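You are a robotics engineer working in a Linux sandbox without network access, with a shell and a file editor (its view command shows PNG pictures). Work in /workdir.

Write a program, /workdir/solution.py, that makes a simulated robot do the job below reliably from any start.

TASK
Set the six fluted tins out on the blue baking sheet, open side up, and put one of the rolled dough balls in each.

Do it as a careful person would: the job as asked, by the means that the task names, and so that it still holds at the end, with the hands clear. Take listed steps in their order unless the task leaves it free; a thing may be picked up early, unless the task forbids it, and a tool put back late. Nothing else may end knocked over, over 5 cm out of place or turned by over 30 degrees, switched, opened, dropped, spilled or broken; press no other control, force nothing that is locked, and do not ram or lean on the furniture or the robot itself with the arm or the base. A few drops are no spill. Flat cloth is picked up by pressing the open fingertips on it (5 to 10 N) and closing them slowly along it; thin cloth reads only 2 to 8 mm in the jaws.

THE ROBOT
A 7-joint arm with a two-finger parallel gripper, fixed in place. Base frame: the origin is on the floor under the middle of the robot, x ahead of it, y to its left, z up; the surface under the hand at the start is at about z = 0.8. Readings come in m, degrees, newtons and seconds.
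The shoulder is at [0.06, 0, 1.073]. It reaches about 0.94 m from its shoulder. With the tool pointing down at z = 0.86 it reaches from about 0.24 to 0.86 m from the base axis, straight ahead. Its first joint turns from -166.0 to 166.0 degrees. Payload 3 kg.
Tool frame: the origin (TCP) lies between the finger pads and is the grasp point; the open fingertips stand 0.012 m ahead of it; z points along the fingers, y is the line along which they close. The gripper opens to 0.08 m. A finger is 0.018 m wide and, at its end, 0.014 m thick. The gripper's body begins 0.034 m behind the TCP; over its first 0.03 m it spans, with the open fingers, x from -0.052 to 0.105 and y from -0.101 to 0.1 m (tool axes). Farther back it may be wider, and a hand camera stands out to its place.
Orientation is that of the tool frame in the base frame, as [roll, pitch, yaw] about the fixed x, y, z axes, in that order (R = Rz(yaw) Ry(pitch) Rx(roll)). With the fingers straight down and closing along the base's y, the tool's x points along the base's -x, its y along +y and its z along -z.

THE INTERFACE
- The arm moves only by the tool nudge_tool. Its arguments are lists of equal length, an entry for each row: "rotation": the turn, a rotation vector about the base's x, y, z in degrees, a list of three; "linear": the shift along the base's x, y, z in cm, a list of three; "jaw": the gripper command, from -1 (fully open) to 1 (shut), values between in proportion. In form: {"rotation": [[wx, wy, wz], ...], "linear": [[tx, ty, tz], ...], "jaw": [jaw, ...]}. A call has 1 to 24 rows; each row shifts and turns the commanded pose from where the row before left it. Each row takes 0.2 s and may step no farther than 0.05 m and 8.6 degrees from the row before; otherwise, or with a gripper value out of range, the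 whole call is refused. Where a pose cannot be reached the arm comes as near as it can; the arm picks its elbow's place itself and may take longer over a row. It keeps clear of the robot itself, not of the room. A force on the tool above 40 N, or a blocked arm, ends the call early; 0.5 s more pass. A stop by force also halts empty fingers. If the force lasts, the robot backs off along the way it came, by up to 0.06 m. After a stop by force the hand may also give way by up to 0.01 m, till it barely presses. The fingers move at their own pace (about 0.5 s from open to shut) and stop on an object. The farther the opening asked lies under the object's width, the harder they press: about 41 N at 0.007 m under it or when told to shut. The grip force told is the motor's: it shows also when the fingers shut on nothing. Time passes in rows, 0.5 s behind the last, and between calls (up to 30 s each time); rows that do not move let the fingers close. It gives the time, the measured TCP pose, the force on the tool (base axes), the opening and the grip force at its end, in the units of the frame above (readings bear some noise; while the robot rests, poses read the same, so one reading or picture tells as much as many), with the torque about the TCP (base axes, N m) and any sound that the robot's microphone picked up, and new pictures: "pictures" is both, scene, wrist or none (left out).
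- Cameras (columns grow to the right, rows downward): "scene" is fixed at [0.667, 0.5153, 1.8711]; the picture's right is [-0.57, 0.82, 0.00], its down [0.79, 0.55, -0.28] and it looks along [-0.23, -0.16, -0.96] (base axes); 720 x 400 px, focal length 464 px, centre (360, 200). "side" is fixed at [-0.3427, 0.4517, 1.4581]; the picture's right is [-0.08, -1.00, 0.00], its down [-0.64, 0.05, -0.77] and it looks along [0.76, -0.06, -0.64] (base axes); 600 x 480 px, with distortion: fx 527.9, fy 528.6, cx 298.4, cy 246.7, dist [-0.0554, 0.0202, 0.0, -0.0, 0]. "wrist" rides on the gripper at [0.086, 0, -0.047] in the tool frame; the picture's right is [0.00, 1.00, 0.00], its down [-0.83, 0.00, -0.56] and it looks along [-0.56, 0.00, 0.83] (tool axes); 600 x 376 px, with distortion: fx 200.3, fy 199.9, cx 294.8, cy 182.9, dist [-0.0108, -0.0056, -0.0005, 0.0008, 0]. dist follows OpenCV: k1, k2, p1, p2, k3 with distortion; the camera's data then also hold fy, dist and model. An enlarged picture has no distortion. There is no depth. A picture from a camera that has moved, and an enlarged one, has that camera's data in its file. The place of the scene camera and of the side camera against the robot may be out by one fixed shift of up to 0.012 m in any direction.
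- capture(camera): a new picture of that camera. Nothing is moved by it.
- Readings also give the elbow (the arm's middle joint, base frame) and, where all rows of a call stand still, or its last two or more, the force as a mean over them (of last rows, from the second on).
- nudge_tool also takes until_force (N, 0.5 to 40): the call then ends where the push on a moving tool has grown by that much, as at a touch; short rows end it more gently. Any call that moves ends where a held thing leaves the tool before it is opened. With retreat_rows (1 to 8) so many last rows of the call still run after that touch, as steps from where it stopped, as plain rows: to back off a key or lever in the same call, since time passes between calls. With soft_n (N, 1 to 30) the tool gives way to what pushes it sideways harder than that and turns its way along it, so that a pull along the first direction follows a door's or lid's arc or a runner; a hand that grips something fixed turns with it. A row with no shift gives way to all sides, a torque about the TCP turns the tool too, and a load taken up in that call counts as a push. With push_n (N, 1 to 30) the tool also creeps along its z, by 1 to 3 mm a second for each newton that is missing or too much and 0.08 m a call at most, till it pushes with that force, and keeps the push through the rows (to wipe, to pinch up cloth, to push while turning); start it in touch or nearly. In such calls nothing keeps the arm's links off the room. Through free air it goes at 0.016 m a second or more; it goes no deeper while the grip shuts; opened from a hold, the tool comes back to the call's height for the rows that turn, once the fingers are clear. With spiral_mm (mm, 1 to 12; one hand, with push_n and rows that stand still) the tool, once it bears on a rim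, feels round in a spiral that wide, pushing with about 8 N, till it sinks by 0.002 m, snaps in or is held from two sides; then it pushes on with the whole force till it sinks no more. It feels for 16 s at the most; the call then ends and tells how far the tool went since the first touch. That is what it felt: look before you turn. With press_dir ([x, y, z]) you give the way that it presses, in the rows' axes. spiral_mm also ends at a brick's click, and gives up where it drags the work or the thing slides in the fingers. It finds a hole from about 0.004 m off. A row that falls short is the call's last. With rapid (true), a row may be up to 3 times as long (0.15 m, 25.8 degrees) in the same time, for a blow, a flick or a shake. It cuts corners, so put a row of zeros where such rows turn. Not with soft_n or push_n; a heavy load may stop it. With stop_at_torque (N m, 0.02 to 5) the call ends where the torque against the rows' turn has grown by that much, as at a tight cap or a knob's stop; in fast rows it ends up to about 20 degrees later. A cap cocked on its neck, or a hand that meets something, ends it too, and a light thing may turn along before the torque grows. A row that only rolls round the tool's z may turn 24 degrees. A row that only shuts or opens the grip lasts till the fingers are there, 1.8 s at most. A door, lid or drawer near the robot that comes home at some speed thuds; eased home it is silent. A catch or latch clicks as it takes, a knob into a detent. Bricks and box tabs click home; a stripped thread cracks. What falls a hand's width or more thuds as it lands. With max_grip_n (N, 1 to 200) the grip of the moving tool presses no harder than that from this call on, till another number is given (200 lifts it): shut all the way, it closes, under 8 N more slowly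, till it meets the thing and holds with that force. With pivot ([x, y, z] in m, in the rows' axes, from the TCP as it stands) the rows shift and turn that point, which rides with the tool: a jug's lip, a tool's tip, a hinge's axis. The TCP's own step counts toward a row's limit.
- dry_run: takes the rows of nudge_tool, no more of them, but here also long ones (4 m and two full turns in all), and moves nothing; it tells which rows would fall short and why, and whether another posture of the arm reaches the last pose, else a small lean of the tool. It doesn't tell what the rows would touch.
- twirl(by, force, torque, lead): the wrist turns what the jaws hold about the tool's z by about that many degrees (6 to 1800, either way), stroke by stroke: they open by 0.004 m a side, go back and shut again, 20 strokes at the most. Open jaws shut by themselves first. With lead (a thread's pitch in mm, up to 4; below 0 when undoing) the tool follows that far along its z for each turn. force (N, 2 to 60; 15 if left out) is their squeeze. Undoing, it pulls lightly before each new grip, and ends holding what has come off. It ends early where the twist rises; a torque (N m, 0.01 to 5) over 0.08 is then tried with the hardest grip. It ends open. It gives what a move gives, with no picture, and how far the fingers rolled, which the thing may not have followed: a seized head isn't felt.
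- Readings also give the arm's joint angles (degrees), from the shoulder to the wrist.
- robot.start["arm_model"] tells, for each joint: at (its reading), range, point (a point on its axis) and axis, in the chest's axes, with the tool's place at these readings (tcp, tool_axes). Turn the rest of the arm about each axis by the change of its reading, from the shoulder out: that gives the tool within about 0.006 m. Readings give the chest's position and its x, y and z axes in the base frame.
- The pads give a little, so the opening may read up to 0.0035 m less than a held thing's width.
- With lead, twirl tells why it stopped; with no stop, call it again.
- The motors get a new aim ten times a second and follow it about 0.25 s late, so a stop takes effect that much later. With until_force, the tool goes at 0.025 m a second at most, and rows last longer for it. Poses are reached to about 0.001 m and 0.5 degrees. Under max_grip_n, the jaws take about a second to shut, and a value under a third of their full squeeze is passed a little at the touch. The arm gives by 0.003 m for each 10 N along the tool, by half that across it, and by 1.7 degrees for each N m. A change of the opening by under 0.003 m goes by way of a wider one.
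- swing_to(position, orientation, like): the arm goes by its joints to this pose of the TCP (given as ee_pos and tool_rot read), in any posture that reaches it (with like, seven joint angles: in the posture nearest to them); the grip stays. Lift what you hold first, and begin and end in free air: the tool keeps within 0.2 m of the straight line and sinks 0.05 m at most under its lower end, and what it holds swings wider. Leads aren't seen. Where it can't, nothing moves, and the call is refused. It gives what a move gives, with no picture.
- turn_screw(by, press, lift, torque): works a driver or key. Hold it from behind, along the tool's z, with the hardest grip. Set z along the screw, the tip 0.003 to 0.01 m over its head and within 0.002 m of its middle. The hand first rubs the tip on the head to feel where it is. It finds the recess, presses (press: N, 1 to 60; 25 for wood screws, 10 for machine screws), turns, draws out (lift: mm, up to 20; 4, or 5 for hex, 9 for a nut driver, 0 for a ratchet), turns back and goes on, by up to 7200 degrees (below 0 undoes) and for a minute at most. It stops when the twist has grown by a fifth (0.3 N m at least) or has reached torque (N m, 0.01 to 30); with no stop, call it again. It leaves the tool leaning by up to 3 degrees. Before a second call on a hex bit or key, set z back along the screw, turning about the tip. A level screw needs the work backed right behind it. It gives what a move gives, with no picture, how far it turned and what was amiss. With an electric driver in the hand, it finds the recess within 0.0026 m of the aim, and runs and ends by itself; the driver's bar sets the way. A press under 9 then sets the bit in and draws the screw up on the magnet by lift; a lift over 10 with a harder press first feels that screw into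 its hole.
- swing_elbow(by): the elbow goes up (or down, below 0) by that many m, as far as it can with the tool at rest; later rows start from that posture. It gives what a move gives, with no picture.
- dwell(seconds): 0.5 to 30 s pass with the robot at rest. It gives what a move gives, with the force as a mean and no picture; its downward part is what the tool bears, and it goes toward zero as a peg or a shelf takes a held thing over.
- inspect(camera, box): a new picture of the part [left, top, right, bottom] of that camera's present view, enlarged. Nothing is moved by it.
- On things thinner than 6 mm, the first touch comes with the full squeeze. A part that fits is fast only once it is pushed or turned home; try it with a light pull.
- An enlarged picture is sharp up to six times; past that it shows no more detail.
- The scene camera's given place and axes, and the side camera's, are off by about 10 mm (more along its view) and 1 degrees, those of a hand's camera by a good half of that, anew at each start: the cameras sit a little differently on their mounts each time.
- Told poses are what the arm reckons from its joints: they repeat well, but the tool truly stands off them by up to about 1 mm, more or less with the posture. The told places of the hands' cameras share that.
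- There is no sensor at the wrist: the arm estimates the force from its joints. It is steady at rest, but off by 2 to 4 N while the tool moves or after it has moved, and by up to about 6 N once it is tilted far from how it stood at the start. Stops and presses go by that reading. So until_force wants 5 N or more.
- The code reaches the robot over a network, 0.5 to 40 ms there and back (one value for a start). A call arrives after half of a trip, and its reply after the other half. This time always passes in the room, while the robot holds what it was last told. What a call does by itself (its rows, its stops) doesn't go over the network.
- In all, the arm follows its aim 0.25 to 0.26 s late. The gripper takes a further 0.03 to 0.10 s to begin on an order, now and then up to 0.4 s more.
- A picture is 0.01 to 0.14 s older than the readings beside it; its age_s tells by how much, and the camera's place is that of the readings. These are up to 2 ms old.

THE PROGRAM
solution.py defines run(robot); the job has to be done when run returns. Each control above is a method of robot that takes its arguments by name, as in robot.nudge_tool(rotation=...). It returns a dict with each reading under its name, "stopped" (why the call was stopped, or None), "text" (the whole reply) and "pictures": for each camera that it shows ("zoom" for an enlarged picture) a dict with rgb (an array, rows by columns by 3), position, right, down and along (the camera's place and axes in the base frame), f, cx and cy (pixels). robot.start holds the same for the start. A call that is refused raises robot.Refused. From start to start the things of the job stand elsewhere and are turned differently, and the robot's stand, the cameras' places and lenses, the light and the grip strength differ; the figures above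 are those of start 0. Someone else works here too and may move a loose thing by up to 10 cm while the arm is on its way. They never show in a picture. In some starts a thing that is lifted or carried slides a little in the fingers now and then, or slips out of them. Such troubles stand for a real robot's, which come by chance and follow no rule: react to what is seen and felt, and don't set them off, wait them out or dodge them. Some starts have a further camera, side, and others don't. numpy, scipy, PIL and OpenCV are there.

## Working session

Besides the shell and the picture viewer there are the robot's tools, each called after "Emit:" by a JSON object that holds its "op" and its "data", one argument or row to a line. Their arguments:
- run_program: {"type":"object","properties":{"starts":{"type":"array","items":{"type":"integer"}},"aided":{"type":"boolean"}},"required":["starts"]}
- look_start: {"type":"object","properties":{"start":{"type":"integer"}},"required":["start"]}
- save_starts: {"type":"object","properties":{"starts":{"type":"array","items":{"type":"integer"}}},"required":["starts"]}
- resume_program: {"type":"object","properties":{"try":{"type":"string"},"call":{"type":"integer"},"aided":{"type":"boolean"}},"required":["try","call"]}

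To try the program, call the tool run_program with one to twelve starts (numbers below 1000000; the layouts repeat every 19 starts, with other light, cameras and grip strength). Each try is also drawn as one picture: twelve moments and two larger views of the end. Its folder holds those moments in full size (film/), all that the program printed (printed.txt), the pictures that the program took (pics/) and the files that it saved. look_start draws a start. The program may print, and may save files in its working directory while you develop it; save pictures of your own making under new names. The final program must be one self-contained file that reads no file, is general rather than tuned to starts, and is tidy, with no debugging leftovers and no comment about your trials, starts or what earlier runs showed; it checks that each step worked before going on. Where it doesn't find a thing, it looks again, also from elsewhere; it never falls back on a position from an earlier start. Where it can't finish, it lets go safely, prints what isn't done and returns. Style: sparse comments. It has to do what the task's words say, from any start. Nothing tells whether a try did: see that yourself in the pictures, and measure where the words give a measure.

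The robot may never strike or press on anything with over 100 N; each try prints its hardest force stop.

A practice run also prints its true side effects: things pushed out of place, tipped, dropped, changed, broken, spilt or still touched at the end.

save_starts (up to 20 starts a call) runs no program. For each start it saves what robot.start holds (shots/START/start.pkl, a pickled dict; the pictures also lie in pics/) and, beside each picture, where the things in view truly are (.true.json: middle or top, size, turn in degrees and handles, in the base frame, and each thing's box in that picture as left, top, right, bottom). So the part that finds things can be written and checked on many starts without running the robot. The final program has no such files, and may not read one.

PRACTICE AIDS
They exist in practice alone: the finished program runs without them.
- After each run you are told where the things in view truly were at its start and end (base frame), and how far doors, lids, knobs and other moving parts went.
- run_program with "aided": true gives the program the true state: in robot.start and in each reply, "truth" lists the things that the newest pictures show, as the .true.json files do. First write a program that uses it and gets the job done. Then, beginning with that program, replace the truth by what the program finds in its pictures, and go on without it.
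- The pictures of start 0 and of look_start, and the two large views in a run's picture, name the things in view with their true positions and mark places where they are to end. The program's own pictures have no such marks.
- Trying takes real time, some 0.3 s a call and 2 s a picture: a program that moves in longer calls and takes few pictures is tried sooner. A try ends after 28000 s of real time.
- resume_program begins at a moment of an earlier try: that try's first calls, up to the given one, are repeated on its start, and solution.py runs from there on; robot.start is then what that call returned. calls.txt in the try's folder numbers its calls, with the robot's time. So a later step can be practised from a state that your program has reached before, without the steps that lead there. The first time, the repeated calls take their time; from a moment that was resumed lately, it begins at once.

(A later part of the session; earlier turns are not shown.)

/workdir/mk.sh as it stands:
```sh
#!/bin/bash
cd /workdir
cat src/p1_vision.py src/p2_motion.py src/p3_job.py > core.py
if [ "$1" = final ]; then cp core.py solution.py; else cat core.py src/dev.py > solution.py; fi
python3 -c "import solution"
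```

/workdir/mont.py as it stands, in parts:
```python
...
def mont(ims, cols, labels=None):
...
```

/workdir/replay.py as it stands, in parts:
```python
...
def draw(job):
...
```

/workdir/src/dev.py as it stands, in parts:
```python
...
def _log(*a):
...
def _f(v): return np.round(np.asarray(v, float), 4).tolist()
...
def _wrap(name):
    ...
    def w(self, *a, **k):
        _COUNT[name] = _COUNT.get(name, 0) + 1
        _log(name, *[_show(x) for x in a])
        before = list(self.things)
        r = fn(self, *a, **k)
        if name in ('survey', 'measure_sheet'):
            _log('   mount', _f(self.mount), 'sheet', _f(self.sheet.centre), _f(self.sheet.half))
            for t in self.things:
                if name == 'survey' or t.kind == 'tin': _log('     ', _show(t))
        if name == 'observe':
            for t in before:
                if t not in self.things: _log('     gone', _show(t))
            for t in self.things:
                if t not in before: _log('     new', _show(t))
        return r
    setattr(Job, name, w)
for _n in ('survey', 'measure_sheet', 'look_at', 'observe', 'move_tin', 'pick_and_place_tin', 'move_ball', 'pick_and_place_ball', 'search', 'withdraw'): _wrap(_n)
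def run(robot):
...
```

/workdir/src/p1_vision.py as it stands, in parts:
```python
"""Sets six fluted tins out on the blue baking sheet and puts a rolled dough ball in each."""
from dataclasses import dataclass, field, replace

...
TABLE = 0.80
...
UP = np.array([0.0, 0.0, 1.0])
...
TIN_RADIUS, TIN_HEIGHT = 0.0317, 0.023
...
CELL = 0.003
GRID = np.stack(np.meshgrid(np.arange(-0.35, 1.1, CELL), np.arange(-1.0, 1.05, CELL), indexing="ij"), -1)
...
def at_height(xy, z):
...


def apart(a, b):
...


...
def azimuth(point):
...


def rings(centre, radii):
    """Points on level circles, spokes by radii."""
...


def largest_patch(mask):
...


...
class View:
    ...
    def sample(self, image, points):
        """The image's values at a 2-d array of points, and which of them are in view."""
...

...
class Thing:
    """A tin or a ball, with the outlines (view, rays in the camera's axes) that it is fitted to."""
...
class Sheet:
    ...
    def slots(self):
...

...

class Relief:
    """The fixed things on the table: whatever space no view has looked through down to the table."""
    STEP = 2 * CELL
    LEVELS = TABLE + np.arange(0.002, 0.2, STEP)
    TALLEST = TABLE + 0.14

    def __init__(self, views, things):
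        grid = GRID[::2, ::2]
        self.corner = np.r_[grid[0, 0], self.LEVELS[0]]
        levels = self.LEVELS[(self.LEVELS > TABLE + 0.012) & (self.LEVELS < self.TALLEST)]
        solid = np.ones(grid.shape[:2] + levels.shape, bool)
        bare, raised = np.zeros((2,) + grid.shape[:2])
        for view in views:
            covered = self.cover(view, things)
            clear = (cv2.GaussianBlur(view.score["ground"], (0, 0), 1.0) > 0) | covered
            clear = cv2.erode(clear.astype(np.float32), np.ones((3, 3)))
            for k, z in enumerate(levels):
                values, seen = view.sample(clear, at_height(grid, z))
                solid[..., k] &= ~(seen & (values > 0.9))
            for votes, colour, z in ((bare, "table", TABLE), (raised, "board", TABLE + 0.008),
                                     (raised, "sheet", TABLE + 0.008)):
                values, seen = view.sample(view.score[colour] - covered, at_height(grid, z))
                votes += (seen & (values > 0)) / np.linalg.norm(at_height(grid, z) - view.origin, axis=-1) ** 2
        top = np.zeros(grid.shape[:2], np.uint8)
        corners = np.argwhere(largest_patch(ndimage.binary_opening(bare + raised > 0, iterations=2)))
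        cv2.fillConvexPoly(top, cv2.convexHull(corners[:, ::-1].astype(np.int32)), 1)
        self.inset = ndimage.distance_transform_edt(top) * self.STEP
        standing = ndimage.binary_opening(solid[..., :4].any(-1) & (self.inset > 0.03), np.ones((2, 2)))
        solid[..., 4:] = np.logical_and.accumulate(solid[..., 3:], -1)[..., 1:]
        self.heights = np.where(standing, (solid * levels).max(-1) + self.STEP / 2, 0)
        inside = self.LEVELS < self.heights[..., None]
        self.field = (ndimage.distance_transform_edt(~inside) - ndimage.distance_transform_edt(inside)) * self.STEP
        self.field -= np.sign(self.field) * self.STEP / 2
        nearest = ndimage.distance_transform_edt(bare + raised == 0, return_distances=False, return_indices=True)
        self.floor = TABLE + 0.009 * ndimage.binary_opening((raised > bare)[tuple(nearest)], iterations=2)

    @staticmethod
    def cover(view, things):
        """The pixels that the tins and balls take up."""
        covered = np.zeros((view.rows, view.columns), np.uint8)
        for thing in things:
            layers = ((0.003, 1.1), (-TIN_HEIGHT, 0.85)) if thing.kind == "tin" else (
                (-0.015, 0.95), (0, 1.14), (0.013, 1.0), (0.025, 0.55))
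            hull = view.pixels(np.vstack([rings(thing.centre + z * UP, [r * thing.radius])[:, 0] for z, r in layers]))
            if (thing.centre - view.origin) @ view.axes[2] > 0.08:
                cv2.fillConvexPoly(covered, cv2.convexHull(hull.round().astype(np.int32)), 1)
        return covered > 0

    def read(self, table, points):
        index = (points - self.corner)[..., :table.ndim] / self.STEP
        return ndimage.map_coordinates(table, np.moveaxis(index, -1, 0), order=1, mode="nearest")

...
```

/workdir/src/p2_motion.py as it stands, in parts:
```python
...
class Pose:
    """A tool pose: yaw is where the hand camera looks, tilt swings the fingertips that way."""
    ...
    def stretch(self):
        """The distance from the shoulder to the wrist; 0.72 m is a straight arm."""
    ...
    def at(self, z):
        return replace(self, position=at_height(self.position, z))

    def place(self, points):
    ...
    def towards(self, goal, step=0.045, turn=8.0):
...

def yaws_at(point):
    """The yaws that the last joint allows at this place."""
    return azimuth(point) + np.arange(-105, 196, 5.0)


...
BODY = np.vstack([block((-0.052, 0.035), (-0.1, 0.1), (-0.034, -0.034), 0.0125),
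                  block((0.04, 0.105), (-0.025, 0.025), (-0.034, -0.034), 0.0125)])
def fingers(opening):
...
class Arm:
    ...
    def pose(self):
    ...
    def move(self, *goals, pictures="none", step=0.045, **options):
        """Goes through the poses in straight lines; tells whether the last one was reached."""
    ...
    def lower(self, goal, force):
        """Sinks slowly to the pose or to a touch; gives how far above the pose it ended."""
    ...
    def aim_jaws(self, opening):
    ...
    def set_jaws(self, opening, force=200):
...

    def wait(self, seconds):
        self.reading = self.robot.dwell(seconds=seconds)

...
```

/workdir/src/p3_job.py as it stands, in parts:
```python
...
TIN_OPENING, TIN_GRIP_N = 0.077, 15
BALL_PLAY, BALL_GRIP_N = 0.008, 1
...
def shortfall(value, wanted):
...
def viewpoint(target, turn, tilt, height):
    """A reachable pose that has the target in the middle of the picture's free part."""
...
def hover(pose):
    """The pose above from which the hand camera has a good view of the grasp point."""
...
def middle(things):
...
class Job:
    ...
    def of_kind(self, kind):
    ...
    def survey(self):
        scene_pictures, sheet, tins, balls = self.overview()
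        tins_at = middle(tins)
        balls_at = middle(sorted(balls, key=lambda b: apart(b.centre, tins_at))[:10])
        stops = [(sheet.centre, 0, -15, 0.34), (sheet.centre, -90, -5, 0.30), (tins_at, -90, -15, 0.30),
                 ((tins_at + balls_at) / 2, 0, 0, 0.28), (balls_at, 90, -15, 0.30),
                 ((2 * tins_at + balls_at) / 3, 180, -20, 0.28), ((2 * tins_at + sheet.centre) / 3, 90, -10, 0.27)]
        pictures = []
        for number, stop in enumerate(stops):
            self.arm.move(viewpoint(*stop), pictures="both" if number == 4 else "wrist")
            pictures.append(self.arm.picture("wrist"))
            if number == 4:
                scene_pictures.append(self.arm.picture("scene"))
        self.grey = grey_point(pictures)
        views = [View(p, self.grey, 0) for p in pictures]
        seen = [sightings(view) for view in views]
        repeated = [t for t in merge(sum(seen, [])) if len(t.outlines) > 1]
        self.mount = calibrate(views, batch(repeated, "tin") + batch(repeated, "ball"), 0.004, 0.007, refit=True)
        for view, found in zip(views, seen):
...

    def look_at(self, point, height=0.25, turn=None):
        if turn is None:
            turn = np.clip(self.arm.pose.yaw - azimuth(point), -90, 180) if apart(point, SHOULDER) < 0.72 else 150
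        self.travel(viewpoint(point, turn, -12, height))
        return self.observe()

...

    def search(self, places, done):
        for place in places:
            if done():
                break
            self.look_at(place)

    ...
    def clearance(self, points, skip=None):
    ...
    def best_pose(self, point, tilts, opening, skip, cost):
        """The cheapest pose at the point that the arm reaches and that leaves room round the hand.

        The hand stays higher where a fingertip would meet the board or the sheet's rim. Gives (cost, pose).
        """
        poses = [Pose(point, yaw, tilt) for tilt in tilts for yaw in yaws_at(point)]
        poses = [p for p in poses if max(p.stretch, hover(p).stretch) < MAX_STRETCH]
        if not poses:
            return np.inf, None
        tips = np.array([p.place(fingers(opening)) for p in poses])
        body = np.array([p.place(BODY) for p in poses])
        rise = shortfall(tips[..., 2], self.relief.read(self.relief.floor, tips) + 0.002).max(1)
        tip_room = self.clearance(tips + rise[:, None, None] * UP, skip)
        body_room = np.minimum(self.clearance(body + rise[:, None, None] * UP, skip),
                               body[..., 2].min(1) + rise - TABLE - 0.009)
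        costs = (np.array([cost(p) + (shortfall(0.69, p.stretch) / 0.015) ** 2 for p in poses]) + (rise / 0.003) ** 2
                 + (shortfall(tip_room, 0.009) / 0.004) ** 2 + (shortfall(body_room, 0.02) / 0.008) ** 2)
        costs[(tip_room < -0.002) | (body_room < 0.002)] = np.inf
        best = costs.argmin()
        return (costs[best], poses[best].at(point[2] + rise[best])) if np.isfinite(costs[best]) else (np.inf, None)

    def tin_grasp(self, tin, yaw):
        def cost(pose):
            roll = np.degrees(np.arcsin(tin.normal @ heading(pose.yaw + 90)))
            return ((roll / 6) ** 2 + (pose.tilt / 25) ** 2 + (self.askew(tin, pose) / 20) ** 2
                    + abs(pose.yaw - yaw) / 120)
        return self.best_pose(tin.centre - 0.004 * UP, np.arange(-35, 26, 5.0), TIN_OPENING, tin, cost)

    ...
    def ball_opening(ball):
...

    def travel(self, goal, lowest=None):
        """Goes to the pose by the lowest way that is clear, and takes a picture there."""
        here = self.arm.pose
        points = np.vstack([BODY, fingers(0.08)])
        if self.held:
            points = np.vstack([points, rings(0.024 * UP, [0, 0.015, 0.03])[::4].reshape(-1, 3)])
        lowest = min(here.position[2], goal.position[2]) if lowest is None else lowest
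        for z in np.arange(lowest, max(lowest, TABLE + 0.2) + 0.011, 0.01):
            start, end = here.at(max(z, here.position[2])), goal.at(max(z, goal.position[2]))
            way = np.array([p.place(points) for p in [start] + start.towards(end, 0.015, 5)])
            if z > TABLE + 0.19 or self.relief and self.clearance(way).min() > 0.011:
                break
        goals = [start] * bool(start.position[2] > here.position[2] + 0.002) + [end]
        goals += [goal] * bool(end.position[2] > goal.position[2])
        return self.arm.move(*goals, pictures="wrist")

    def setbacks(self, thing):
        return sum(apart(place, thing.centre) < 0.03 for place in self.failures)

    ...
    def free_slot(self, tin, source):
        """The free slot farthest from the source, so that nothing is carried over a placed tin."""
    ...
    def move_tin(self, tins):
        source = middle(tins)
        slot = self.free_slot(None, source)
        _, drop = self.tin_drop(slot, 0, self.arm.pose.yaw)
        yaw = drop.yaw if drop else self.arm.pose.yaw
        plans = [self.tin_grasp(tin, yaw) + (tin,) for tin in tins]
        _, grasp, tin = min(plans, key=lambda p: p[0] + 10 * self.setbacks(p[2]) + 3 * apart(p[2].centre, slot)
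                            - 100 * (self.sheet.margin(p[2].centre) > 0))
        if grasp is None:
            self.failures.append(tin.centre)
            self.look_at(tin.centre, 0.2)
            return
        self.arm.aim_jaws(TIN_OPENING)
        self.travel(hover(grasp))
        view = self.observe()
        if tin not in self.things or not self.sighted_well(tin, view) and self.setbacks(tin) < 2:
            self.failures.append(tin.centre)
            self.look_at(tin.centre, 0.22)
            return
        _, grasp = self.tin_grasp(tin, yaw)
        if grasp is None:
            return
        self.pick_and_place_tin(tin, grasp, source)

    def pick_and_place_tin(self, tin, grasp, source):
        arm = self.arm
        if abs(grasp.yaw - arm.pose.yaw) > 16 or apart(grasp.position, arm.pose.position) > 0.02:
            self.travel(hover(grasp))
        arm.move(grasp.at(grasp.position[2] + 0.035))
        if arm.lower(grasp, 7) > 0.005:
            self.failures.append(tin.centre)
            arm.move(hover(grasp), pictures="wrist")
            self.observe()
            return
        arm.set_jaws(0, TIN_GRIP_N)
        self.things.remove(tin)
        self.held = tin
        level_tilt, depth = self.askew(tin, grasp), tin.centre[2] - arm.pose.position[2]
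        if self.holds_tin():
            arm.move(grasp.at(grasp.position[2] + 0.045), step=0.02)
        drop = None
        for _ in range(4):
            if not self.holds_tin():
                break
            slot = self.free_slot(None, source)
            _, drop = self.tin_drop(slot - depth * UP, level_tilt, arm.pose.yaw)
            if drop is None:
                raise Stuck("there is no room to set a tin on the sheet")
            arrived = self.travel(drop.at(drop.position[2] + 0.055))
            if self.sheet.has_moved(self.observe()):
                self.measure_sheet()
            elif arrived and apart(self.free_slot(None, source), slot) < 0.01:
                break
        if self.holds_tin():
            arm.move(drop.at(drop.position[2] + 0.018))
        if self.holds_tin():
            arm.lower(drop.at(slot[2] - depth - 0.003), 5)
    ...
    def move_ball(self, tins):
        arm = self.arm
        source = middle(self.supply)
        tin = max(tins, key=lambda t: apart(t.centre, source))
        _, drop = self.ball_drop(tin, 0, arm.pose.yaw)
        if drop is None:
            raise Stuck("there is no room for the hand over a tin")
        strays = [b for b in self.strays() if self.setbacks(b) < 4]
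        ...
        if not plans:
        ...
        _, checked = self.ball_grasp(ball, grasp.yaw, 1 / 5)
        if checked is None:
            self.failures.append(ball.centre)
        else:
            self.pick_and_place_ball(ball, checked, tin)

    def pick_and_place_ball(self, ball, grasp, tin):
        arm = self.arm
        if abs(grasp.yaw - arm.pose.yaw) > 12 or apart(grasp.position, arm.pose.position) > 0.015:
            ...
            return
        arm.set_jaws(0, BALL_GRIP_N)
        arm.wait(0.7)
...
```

```bash
cd /workdir && cat > ed.py <<'E'
def sub(path, pairs):
    s=open(path).read()
    for a,b in pairs:
        assert s.count(a)==1,(s.count(a),a)
        s=s.replace(a,b)
    open(path,'w').write(s)
def between(path,a,b,new):
    s=open(path).read(); i=s.index(a); j=s.index(b,i)
    open(path,'w').write(s[:i]+new+s[j:])
E
python3 - <<'E'
from ed import *
between('src/p1_vision.py','class Relief:','    @staticmethod\n    def cover','''class Relief:
    """The fixed things on the table: whatever space no view has looked through down to the table."""
    STEP = 2 * CELL
    PLACES = GRID[::2, ::2]
    LEVELS = TABLE + np.arange(0.002, 0.2, STEP)
    CARVED = LEVELS[(LEVELS > TABLE + 0.012) & (LEVELS < TABLE + 0.14)]

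    def __init__(self, views, things):
        self.corner = np.r_[self.PLACES[0, 0], self.LEVELS[0]]
        self.solid = np.ones(self.PLACES.shape[:2] + self.CARVED.shape, bool)
        self.bare, self.raised = np.zeros((2,) + self.PLACES.shape[:2])
        self.refine(views, things)

    def refine(self, views, things):
        for view in views:
            self.carve(view, self.cover(view, things))
        known = self.bare + self.raised > 0
        top = np.zeros(known.shape, np.uint8)
        corners = np.argwhere(largest_patch(ndimage.binary_opening(known, iterations=2)))
        cv2.fillConvexPoly(top, cv2.convexHull(corners[:, ::-1].astype(np.int32)), 1)
        self.inset = ndimage.distance_transform_edt(top) * self.STEP
        solid = self.solid.copy()
        standing = ndimage.binary_opening(solid[..., :4].any(-1) & (self.inset > 0.03), np.ones((2, 2)))
        solid[..., 4:] = np.logical_and.accumulate(solid[..., 3:], -1)[..., 1:]
        self.heights = np.where(standing, (solid * self.CARVED).max(-1) + self.STEP / 2, 0)
        inside = self.LEVELS < self.heights[..., None]
        self.field = (ndimage.distance_transform_edt(~inside) - ndimage.distance_transform_edt(inside)) * self.STEP
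        self.field -= np.sign(self.field) * self.STEP / 2
        nearest = tuple(ndimage.distance_transform_edt(~known, return_distances=False, return_indices=True))
        self.floor = TABLE + 0.009 * ndimage.binary_opening((self.raised > self.bare)[nearest], iterations=2)

    def carve(self, view, covered):
        clear = (cv2.GaussianBlur(view.score["ground"], (0, 0), 1.0) > 0) | covered
        clear = cv2.erode(clear.astype(np.float32), np.ones((3, 3)))
        for k, z in enumerate(self.CARVED):
            values, seen = view.sample(clear, at_height(self.PLACES, z))
            self.solid[..., k] &= ~(seen & (values > 0.9))
        for votes, colour, rise in ((self.bare, "table", 0), (self.raised, "board", 0.008),
                                    (self.raised, "sheet", 0.008)):
            points = at_height(self.PLACES, TABLE + rise)
            values, seen = view.sample(view.score[colour] - covered, points)
            votes += (seen & (values > 0)) / np.linalg.norm(points - view.origin, axis=-1) ** 2

''')
sub('src/p2_motion.py',[
('''    def wait(self, seconds):''','''    def keep_elbow_up(self):
        """The elbow drifts sideways from move to move, which would run the first joint into its end."""
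        if abs(self.reading["joint angles"][2]) > 15 and self.reading["joint angles"][1] > 10:
            self.reading = self.robot.swing_elbow(by=0.3)
        if abs(self.reading["joint angles"][2]) > 75:
            self.move(self.pose.at(max(self.pose.position[2], TABLE + 0.25)))
            way = azimuth(self.pose.position)
            with suppress(self.robot.Refused):
                self.reading = self.robot.swing_to(
                    position=list(self.reading["ee_pos"]), orientation=list(self.reading["tool_rot"]),
                    like=[way, 15, 0, self.reading["joint angles"][3], 0, 55, way - self.yaw])

    def wait(self, seconds):'''),
])
sub('src/p1_vision.py',[('from dataclasses import','from contextlib import suppress\nfrom dataclasses import')])
sub('src/p3_job.py',[
('''        for number, stop in enumerate(stops):
''','''        for number, stop in enumerate(stops):
            self.arm.keep_elbow_up()
'''),
('''        here = self.arm.pose
        points = np.vstack([BODY, fingers(0.08)])''','''        if not self.held:
            self.arm.keep_elbow_up()
        here = self.arm.pose
        points = np.vstack([BODY, fingers(0.08)])'''),
('''    def search(self, places, done):''','''    def look_round(self, thing):
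        """Looks at a thing from two more sides, to learn how much room there really is beside it."""
        self.failures.append(thing.centre)
        for turn in ((-90, 90), (0, 180))[self.setbacks(thing) % 2]:
            self.relief.refine([self.look_at(thing.centre, 0.2, turn, -25)], self.things)

    def search(self, places, done):'''),
('''    def look_at(self, point, height=0.25, turn=None):''','''    def look_at(self, point, height=0.25, turn=None, tilt=-12):'''),
('''viewpoint(point, turn, -12, height)''','''viewpoint(point, turn, tilt, height)'''),
('''        costs[(tip_room < -0.002) | (body_room < 0.002)] = np.inf''','''        # Heights err on the tall side, so after setbacks a guarded try with less room is allowed.
        costs[(tip_room < -0.002) | (body_room < 0.002 - 0.003 * min(self.setbacks(point), 3))] = np.inf'''),
('''        return self.best_pose(tin.centre - 0.004 * UP, np.arange(-35, 26, 5.0), TIN_OPENING, tin, cost)''',
'''        tilts = np.arange(-35, 26, 5.0)
        deep = self.best_pose(tin.centre - 0.004 * UP, tilts, TIN_OPENING, tin, cost)
        if deep[0] < 5:
            return deep
        shallow = self.best_pose(tin.centre + 0.002 * UP, tilts, TIN_OPENING, tin, lambda p: cost(p) + 2)
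        return min(deep, shallow, key=lambda plan: plan[0])'''),
('''    def setbacks(self, thing):
        return sum(apart(place, thing.centre) < 0.03 for place in self.failures)''','''    def setbacks(self, point):
        return sum(apart(place, point) < 0.03 for place in self.failures)

    def descend(self, thing, grasp, guard):
        """Brings the open fingers round the thing, feeling its way over the last stretch."""
        arm = self.arm
        above = abs(grasp.yaw - arm.pose.yaw) < 12 and apart(grasp.position, arm.pose.position) < 0.015
        if above or self.travel(hover(grasp)):
            if arm.move(grasp.at(grasp.position[2] + guard)) and arm.lower(grasp, 7) < 0.005:
                return True
            arm.move(hover(grasp))
        self.look_round(thing)
        return False'''),
('''        if grasp is None:
            self.failures.append(tin.centre)
            self.look_at(tin.centre, 0.2)
            return
''','''        if grasp is None:
            self.look_round(tin)
            return
'''),
('''        if grasp is None:
            return
        self.pick_and_place_tin(tin, grasp, source)
''','''        if grasp and self.descend(tin, grasp, 0.035):
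            self.carry_tin(tin, grasp, source)
'''),
('''        if checked is None:
            self.failures.append(ball.centre)
        else:
            self.pick_and_place_ball(ball, checked, tin)
''','''        if checked is None:
            self.look_round(ball)
            return
        arm.aim_jaws(self.ball_opening(ball))
        if self.descend(ball, checked, 0.042):
            self.carry_ball(ball, checked, tin)
'''),
])
between('src/p3_job.py','    def pick_and_place_tin','        arm.set_jaws(0, TIN_GRIP_N)','''    def carry_tin(self, tin, grasp, source):
        arm = self.arm
''')
between('src/p3_job.py','    def pick_and_place_ball','        arm.set_jaws(0, BALL_GRIP_N)','''    def carry_ball(self, ball, grasp, tin):
        arm = self.arm
        opening = arm.reading["width"]
''')
import re
s=open('src/p3_job.py').read()
s=re.sub(r'self\.setbacks\((tin|ball|thing|t|b|p\[2\])\)',r'self.setbacks(\1.centre)',s)
open('src/p3_job.py','w').write(s)
s=open('src/dev.py').read().replace('pick_and_place_','carry_').replace("'search',","'search', 'descend', 'look_round',")
s=s.replace("            return r\n        return call","            elif name.startswith('swing'):\n                _log(f\"  #{s.n} {name}\", _f(r['ee_pos']), s.rec[-2][2].get('joint angles'), '->', r['joint angles'], r['stopped'] or '')\n            return r\n        return call")
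open('src/dev.py','w').write(s)
E
./mk.sh; grep -n 'setbacks' src/p3_job.py | cut -c1-150; for s in 67 72; do echo == $s; awk '/^pick_and_place_tin/{n++; b=""} {b=b"\n"substr($0,1,175)} /gone|^search|held thing|left the/{if(n>0&&!d[n]++)print b}' runs/012_start$s/log.txt | head -22; done
```

```text
195:        for turn in ((-90, 90), (0, 180))[self.setbacks(thing.centre) % 2]:
231:        # Heights err on the tall side, so after setbacks a guarded try with less room is allowed.
232:        costs[(tip_room < -0.002) | (body_room < 0.002 - 0.003 * min(self.setbacks(point), 3))] = np.inf
291:    def setbacks(self, point):
310:                and (near_slot or tin.filled or self.setbacks(tin.centre) > 1))
331:        _, grasp, tin = min(plans, key=lambda p: p[0] + 10 * self.setbacks(p[2].centre) + 3 * apart(p[2].centre, slot)
339:        if tin not in self.things or not self.sighted_well(tin, view) and self.setbacks(tin.centre) < 2:
398:                + 100 * ball.radius + 8 * self.setbacks(ball.centre))
407:        strays = [b for b in self.strays() if self.setbacks(b.centre) < 4]
417:        if ball not in self.things or ball.outlines[-1][0] is not view and self.setbacks(ball.centre) < 2:
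490:            loose = [t for t in tins if not self.in_place(t) and self.setbacks(t.centre) < 5]
== 67

pick_and_place_tin tin[0.645, 0.5744, 0.828] r=0.0316 lean=2 n=3 pose[0.645, 0.5744, 0.824] yaw=79 rel=35 tilt=15 L=0.693 [0.559, 0.4583, 0.8243]
  #49 t=106.7 rows=2 [0.6436, 0.5758, 0.8588] w=0.0770 ff=0.0 F [-0.6, -0.5, -0.6] j7=-43 {}  
  #50 t=108.7 rows=7 [0.6454, 0.5746, 0.8234] w=0.0770 ff=0.0 F [-0.7, -0.7, 0.0] j7=-44 {'until_force': 7}  
  #51 t=110.0 rows=1 [0.6454, 0.5745, 0.8232] w=0.0590 ff=14.2 F [-1.3, -1.0, -0.5] j7=-44 {'max_grip_n': 15}  
  #52 t=111.1 rows=3 [0.6447, 0.5743, 0.8691] w=0.0590 ff=14.1 F [-1.5, -0.4, -1.2] j7=-44 {}  
  #53 t=113.8 rows=18 [0.664, 0.386, 0.8756] w=0.0256 ff=0.1 F [-0.1, -1.7, -0.7] j7=16 {'pictures': 'wrist'} stopped in row 11: the held thing left the tool; the commanded po
== 72

pick_and_place_tin tin[0.5951, 0.4168, 0.831] r=0.0318 lean=1 n=5 pose[0.5951, 0.4168, 0.827] yaw=-37 rel=-75 tilt=0 L=0.591 [0.4394, 0.3884, 0.8282]
  #19 t=56.6 rows=1 [0.5955, 0.4166, 0.8629] w=0.0770 ff=0.0 F [-0.3, 2.1, 0.0] j7=58 {}  
  #20 t=58.7 rows=8 [0.5942, 0.4169, 0.8271] w=0.0770 ff=0.1 F [0.6, 1.9, 0.5] j7=58 {'until_force': 7}  
  #21 t=60.3 rows=1 [0.594, 0.417, 0.826] w=0.0596 ff=13.3 F [0.1, 1.5, -0.2] j7=58 {'max_grip_n': 15}  
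  #22 t=62.1 rows=3 [0.5956, 0.4153, 0.8726] w=0.0248 ff=0.0 F [-0.6, 0.3, 1.2] j7=59 {} stopped in row 3: the held thing left the tool; the commanded pose is now the measured
```

```bash
cd /workdir && python3 - <<'E'
from ed import *
sub('src/p2_motion.py',[
('''def yaws_at(point):''','''def curve(start, end, bow, wave, step=0.035):
    """Poses along the line from start to end, bent sideways by a half and by a whole sine of these sizes."""
    line = start.towards(end, step)
    side = np.cross(UP, end.position - start.position) / max(apart(start.position, end.position), 0.01)
    phases = np.pi * np.arange(1, len(line) + 1) / len(line)
    return [replace(p, position=p.position + side * (bow * np.sin(phase) + wave * np.sin(2 * phase)))
            for p, phase in zip(line, phases)]


def yaws_at(point):'''),
])
between('src/p3_job.py','    def travel(self','    def setbacks','''    def detour(self, start, end):
        """The bend that keeps a carried thing over bare ground, in case it slips."""
        bends = [(bow, wave) for bow in np.linspace(-0.16, 0.16, 17) for wave in np.linspace(-0.08, 0.08, 9)]
        ways = np.array([[p.position for p in [start] + curve(start, end, *bend, step=0.02)] for bend in bends])
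        below = at_height(ways, TABLE + 0.02)
        room = np.minimum(self.clearance(below[:, :, None]), self.relief.read(self.relief.inset, below) - 0.05)
        risk = 1 + 8 * np.minimum(shortfall(room, 0.05) / 0.04, 1) ** 2
        costs = (np.linalg.norm(np.diff(ways, axis=1), axis=-1) * risk[:, 1:]).sum(1)
        for k in np.argsort(costs):
            if all(0.35 < p.stretch < 0.69 for p in curve(start, end, *bends[k])[1:-2]):
                return bends[k]
        return 0, 0

    def travel(self, goal):
        """Goes to the pose by the lowest way that is clear, and takes a picture there."""
        if not self.held:
            self.arm.keep_elbow_up()
        here = self.arm.pose
        points, bend = np.vstack([BODY, fingers(0.08)]), (0, 0)
        if self.held:
            points = np.vstack([points, rings(0.024 * UP, [0, 0.015, 0.03])[::4].reshape(-1, 3)])
            bend = self.detour(here, goal)
        lowest = min(here.position[2], goal.position[2])
        for z in np.arange(lowest, max(lowest, TABLE + 0.2) + 0.011, 0.01):
            start, end = here.at(max(z, here.position[2])), goal.at(max(z, goal.position[2]))
            way = np.array([p.place(points) for p in [start] + curve(start, end, *bend, step=0.015)])
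            if z > TABLE + 0.19 or self.relief and self.clearance(way).min() > 0.011:
                break
        goals = [start] * bool(start.position[2] > here.position[2] + 0.002) + curve(start, end, *bend)
        goals += [goal] * bool(end.position[2] > goal.position[2])
        return self.arm.move(*goals, pictures="wrist")

''')
sub('src/p3_job.py',[
('''grasp.position[2] + 0.045), step=0.02)''','''grasp.position[2] + 0.036), step=0.02)'''),
('''drop.position[2] + 0.055))''','''drop.position[2] + 0.042))'''),
])
sub('src/dev.py',[("        if name == 'observe':","        if name == 'detour': _log('     bend', _f(r))\n        if name == 'observe':"),("'look_round',","'look_round', 'detour',")])
E
./mk.sh; cat > tmp/d5.py <<'E'
import sys; sys.path.insert(0,'.')
from replay import *
class R2(Replay):
    def swing_elbow(s,**k): return s.rec[s.n][2]
    def swing_to(s,**k): return s.rec[s.n][2]
Arm.keep_elbow_up=lambda s:None
ims=[]
for run in ('012_start59','012_start71','012_start58'):
    R=R2(run); job=Job(R); job.survey(); I=draw(job); Rl=job.relief
    px=lambda p:np.array([(p[1]-Rl.corner[1])/Rl.STEP*3+1.5,(p[0]-Rl.corner[0])/Rl.STEP*3+1.5])
    c=np.mean([px(t.centre) for t in job.of_kind('tin')],0).astype(int)
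    tins=job.of_kind('tin'); src=middle(tins); I=I.copy()
    for t in tins: print(np.round(job.tin_grasp(t,azimuth(t.centre))[0],1),end=' ')
    for t in sorted(tins,key=lambda t:apart(t.centre,job.sheet.centre))+sorted(job.supply,key=job.ball_cost)[:3]:
        job.things.remove(t); slot=job.free_slot(None,src) if t.kind=='tin' else job.sheet.slots()[len(job.things)%6]
        a,b=Pose(at_height(t.centre,.87),azimuth(t.centre)),Pose(at_height(slot,.87),azimuth(slot))
        t0=time.time(); bend=job.detour(a,b); dt=time.time()-t0
        cv2.polylines(I,[np.array([px(p.position)-c+[300,260] for p in [a]+curve(a,b,*bend)]).astype(np.int32)],False,(255,255,255) if t.kind=='tin' else (0,200,255))
        if t.kind=='tin': job.things.append(Thing('tin',slot,TIN_RADIUS))
    print(dt); ims.append(I[40:420,60:540])
cv2.imwrite('tmp/a.png',mont(ims,3,['']*3))
E
python3 tmp/d5.py
```

```text
0.7 0.4 0.7 1.5 6.7 0.0 0.04834127426147461
0.5 0.2 0.1 7.5 2.4 0.7 0.0595245361328125
0.0 0.0 0.1 0.3 0.4 1.3 0.05785846710205078
```

View /workdir/tmp/a.png

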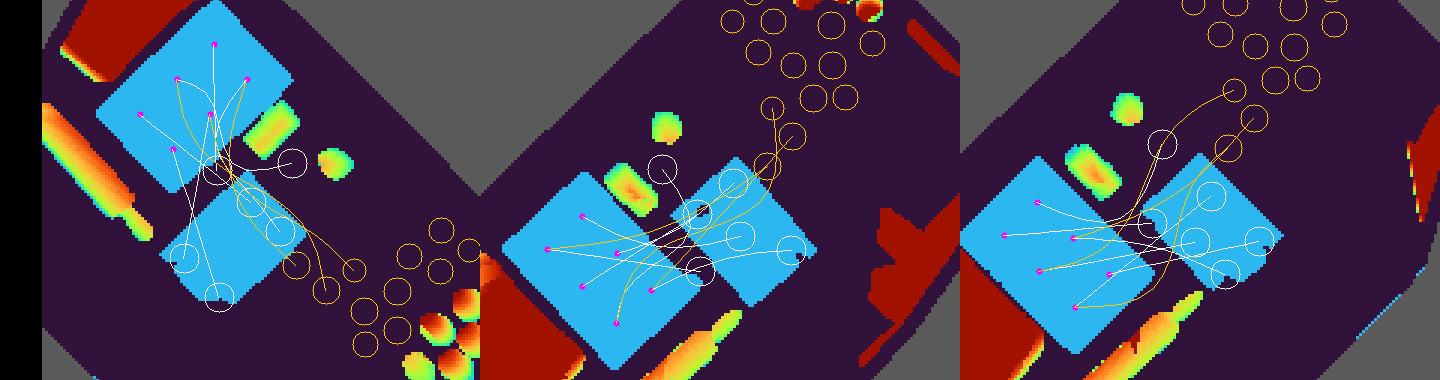

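```bash
cd /workdir && sed -i 's/+ 3 \* apart(p\[2\].centre, slot)/+ 15 * apart(p[2].centre, slot)/' src/p3_job.py && ./mk.sh && grep -c '15 \* apart' solution.py
```

```text
1
```

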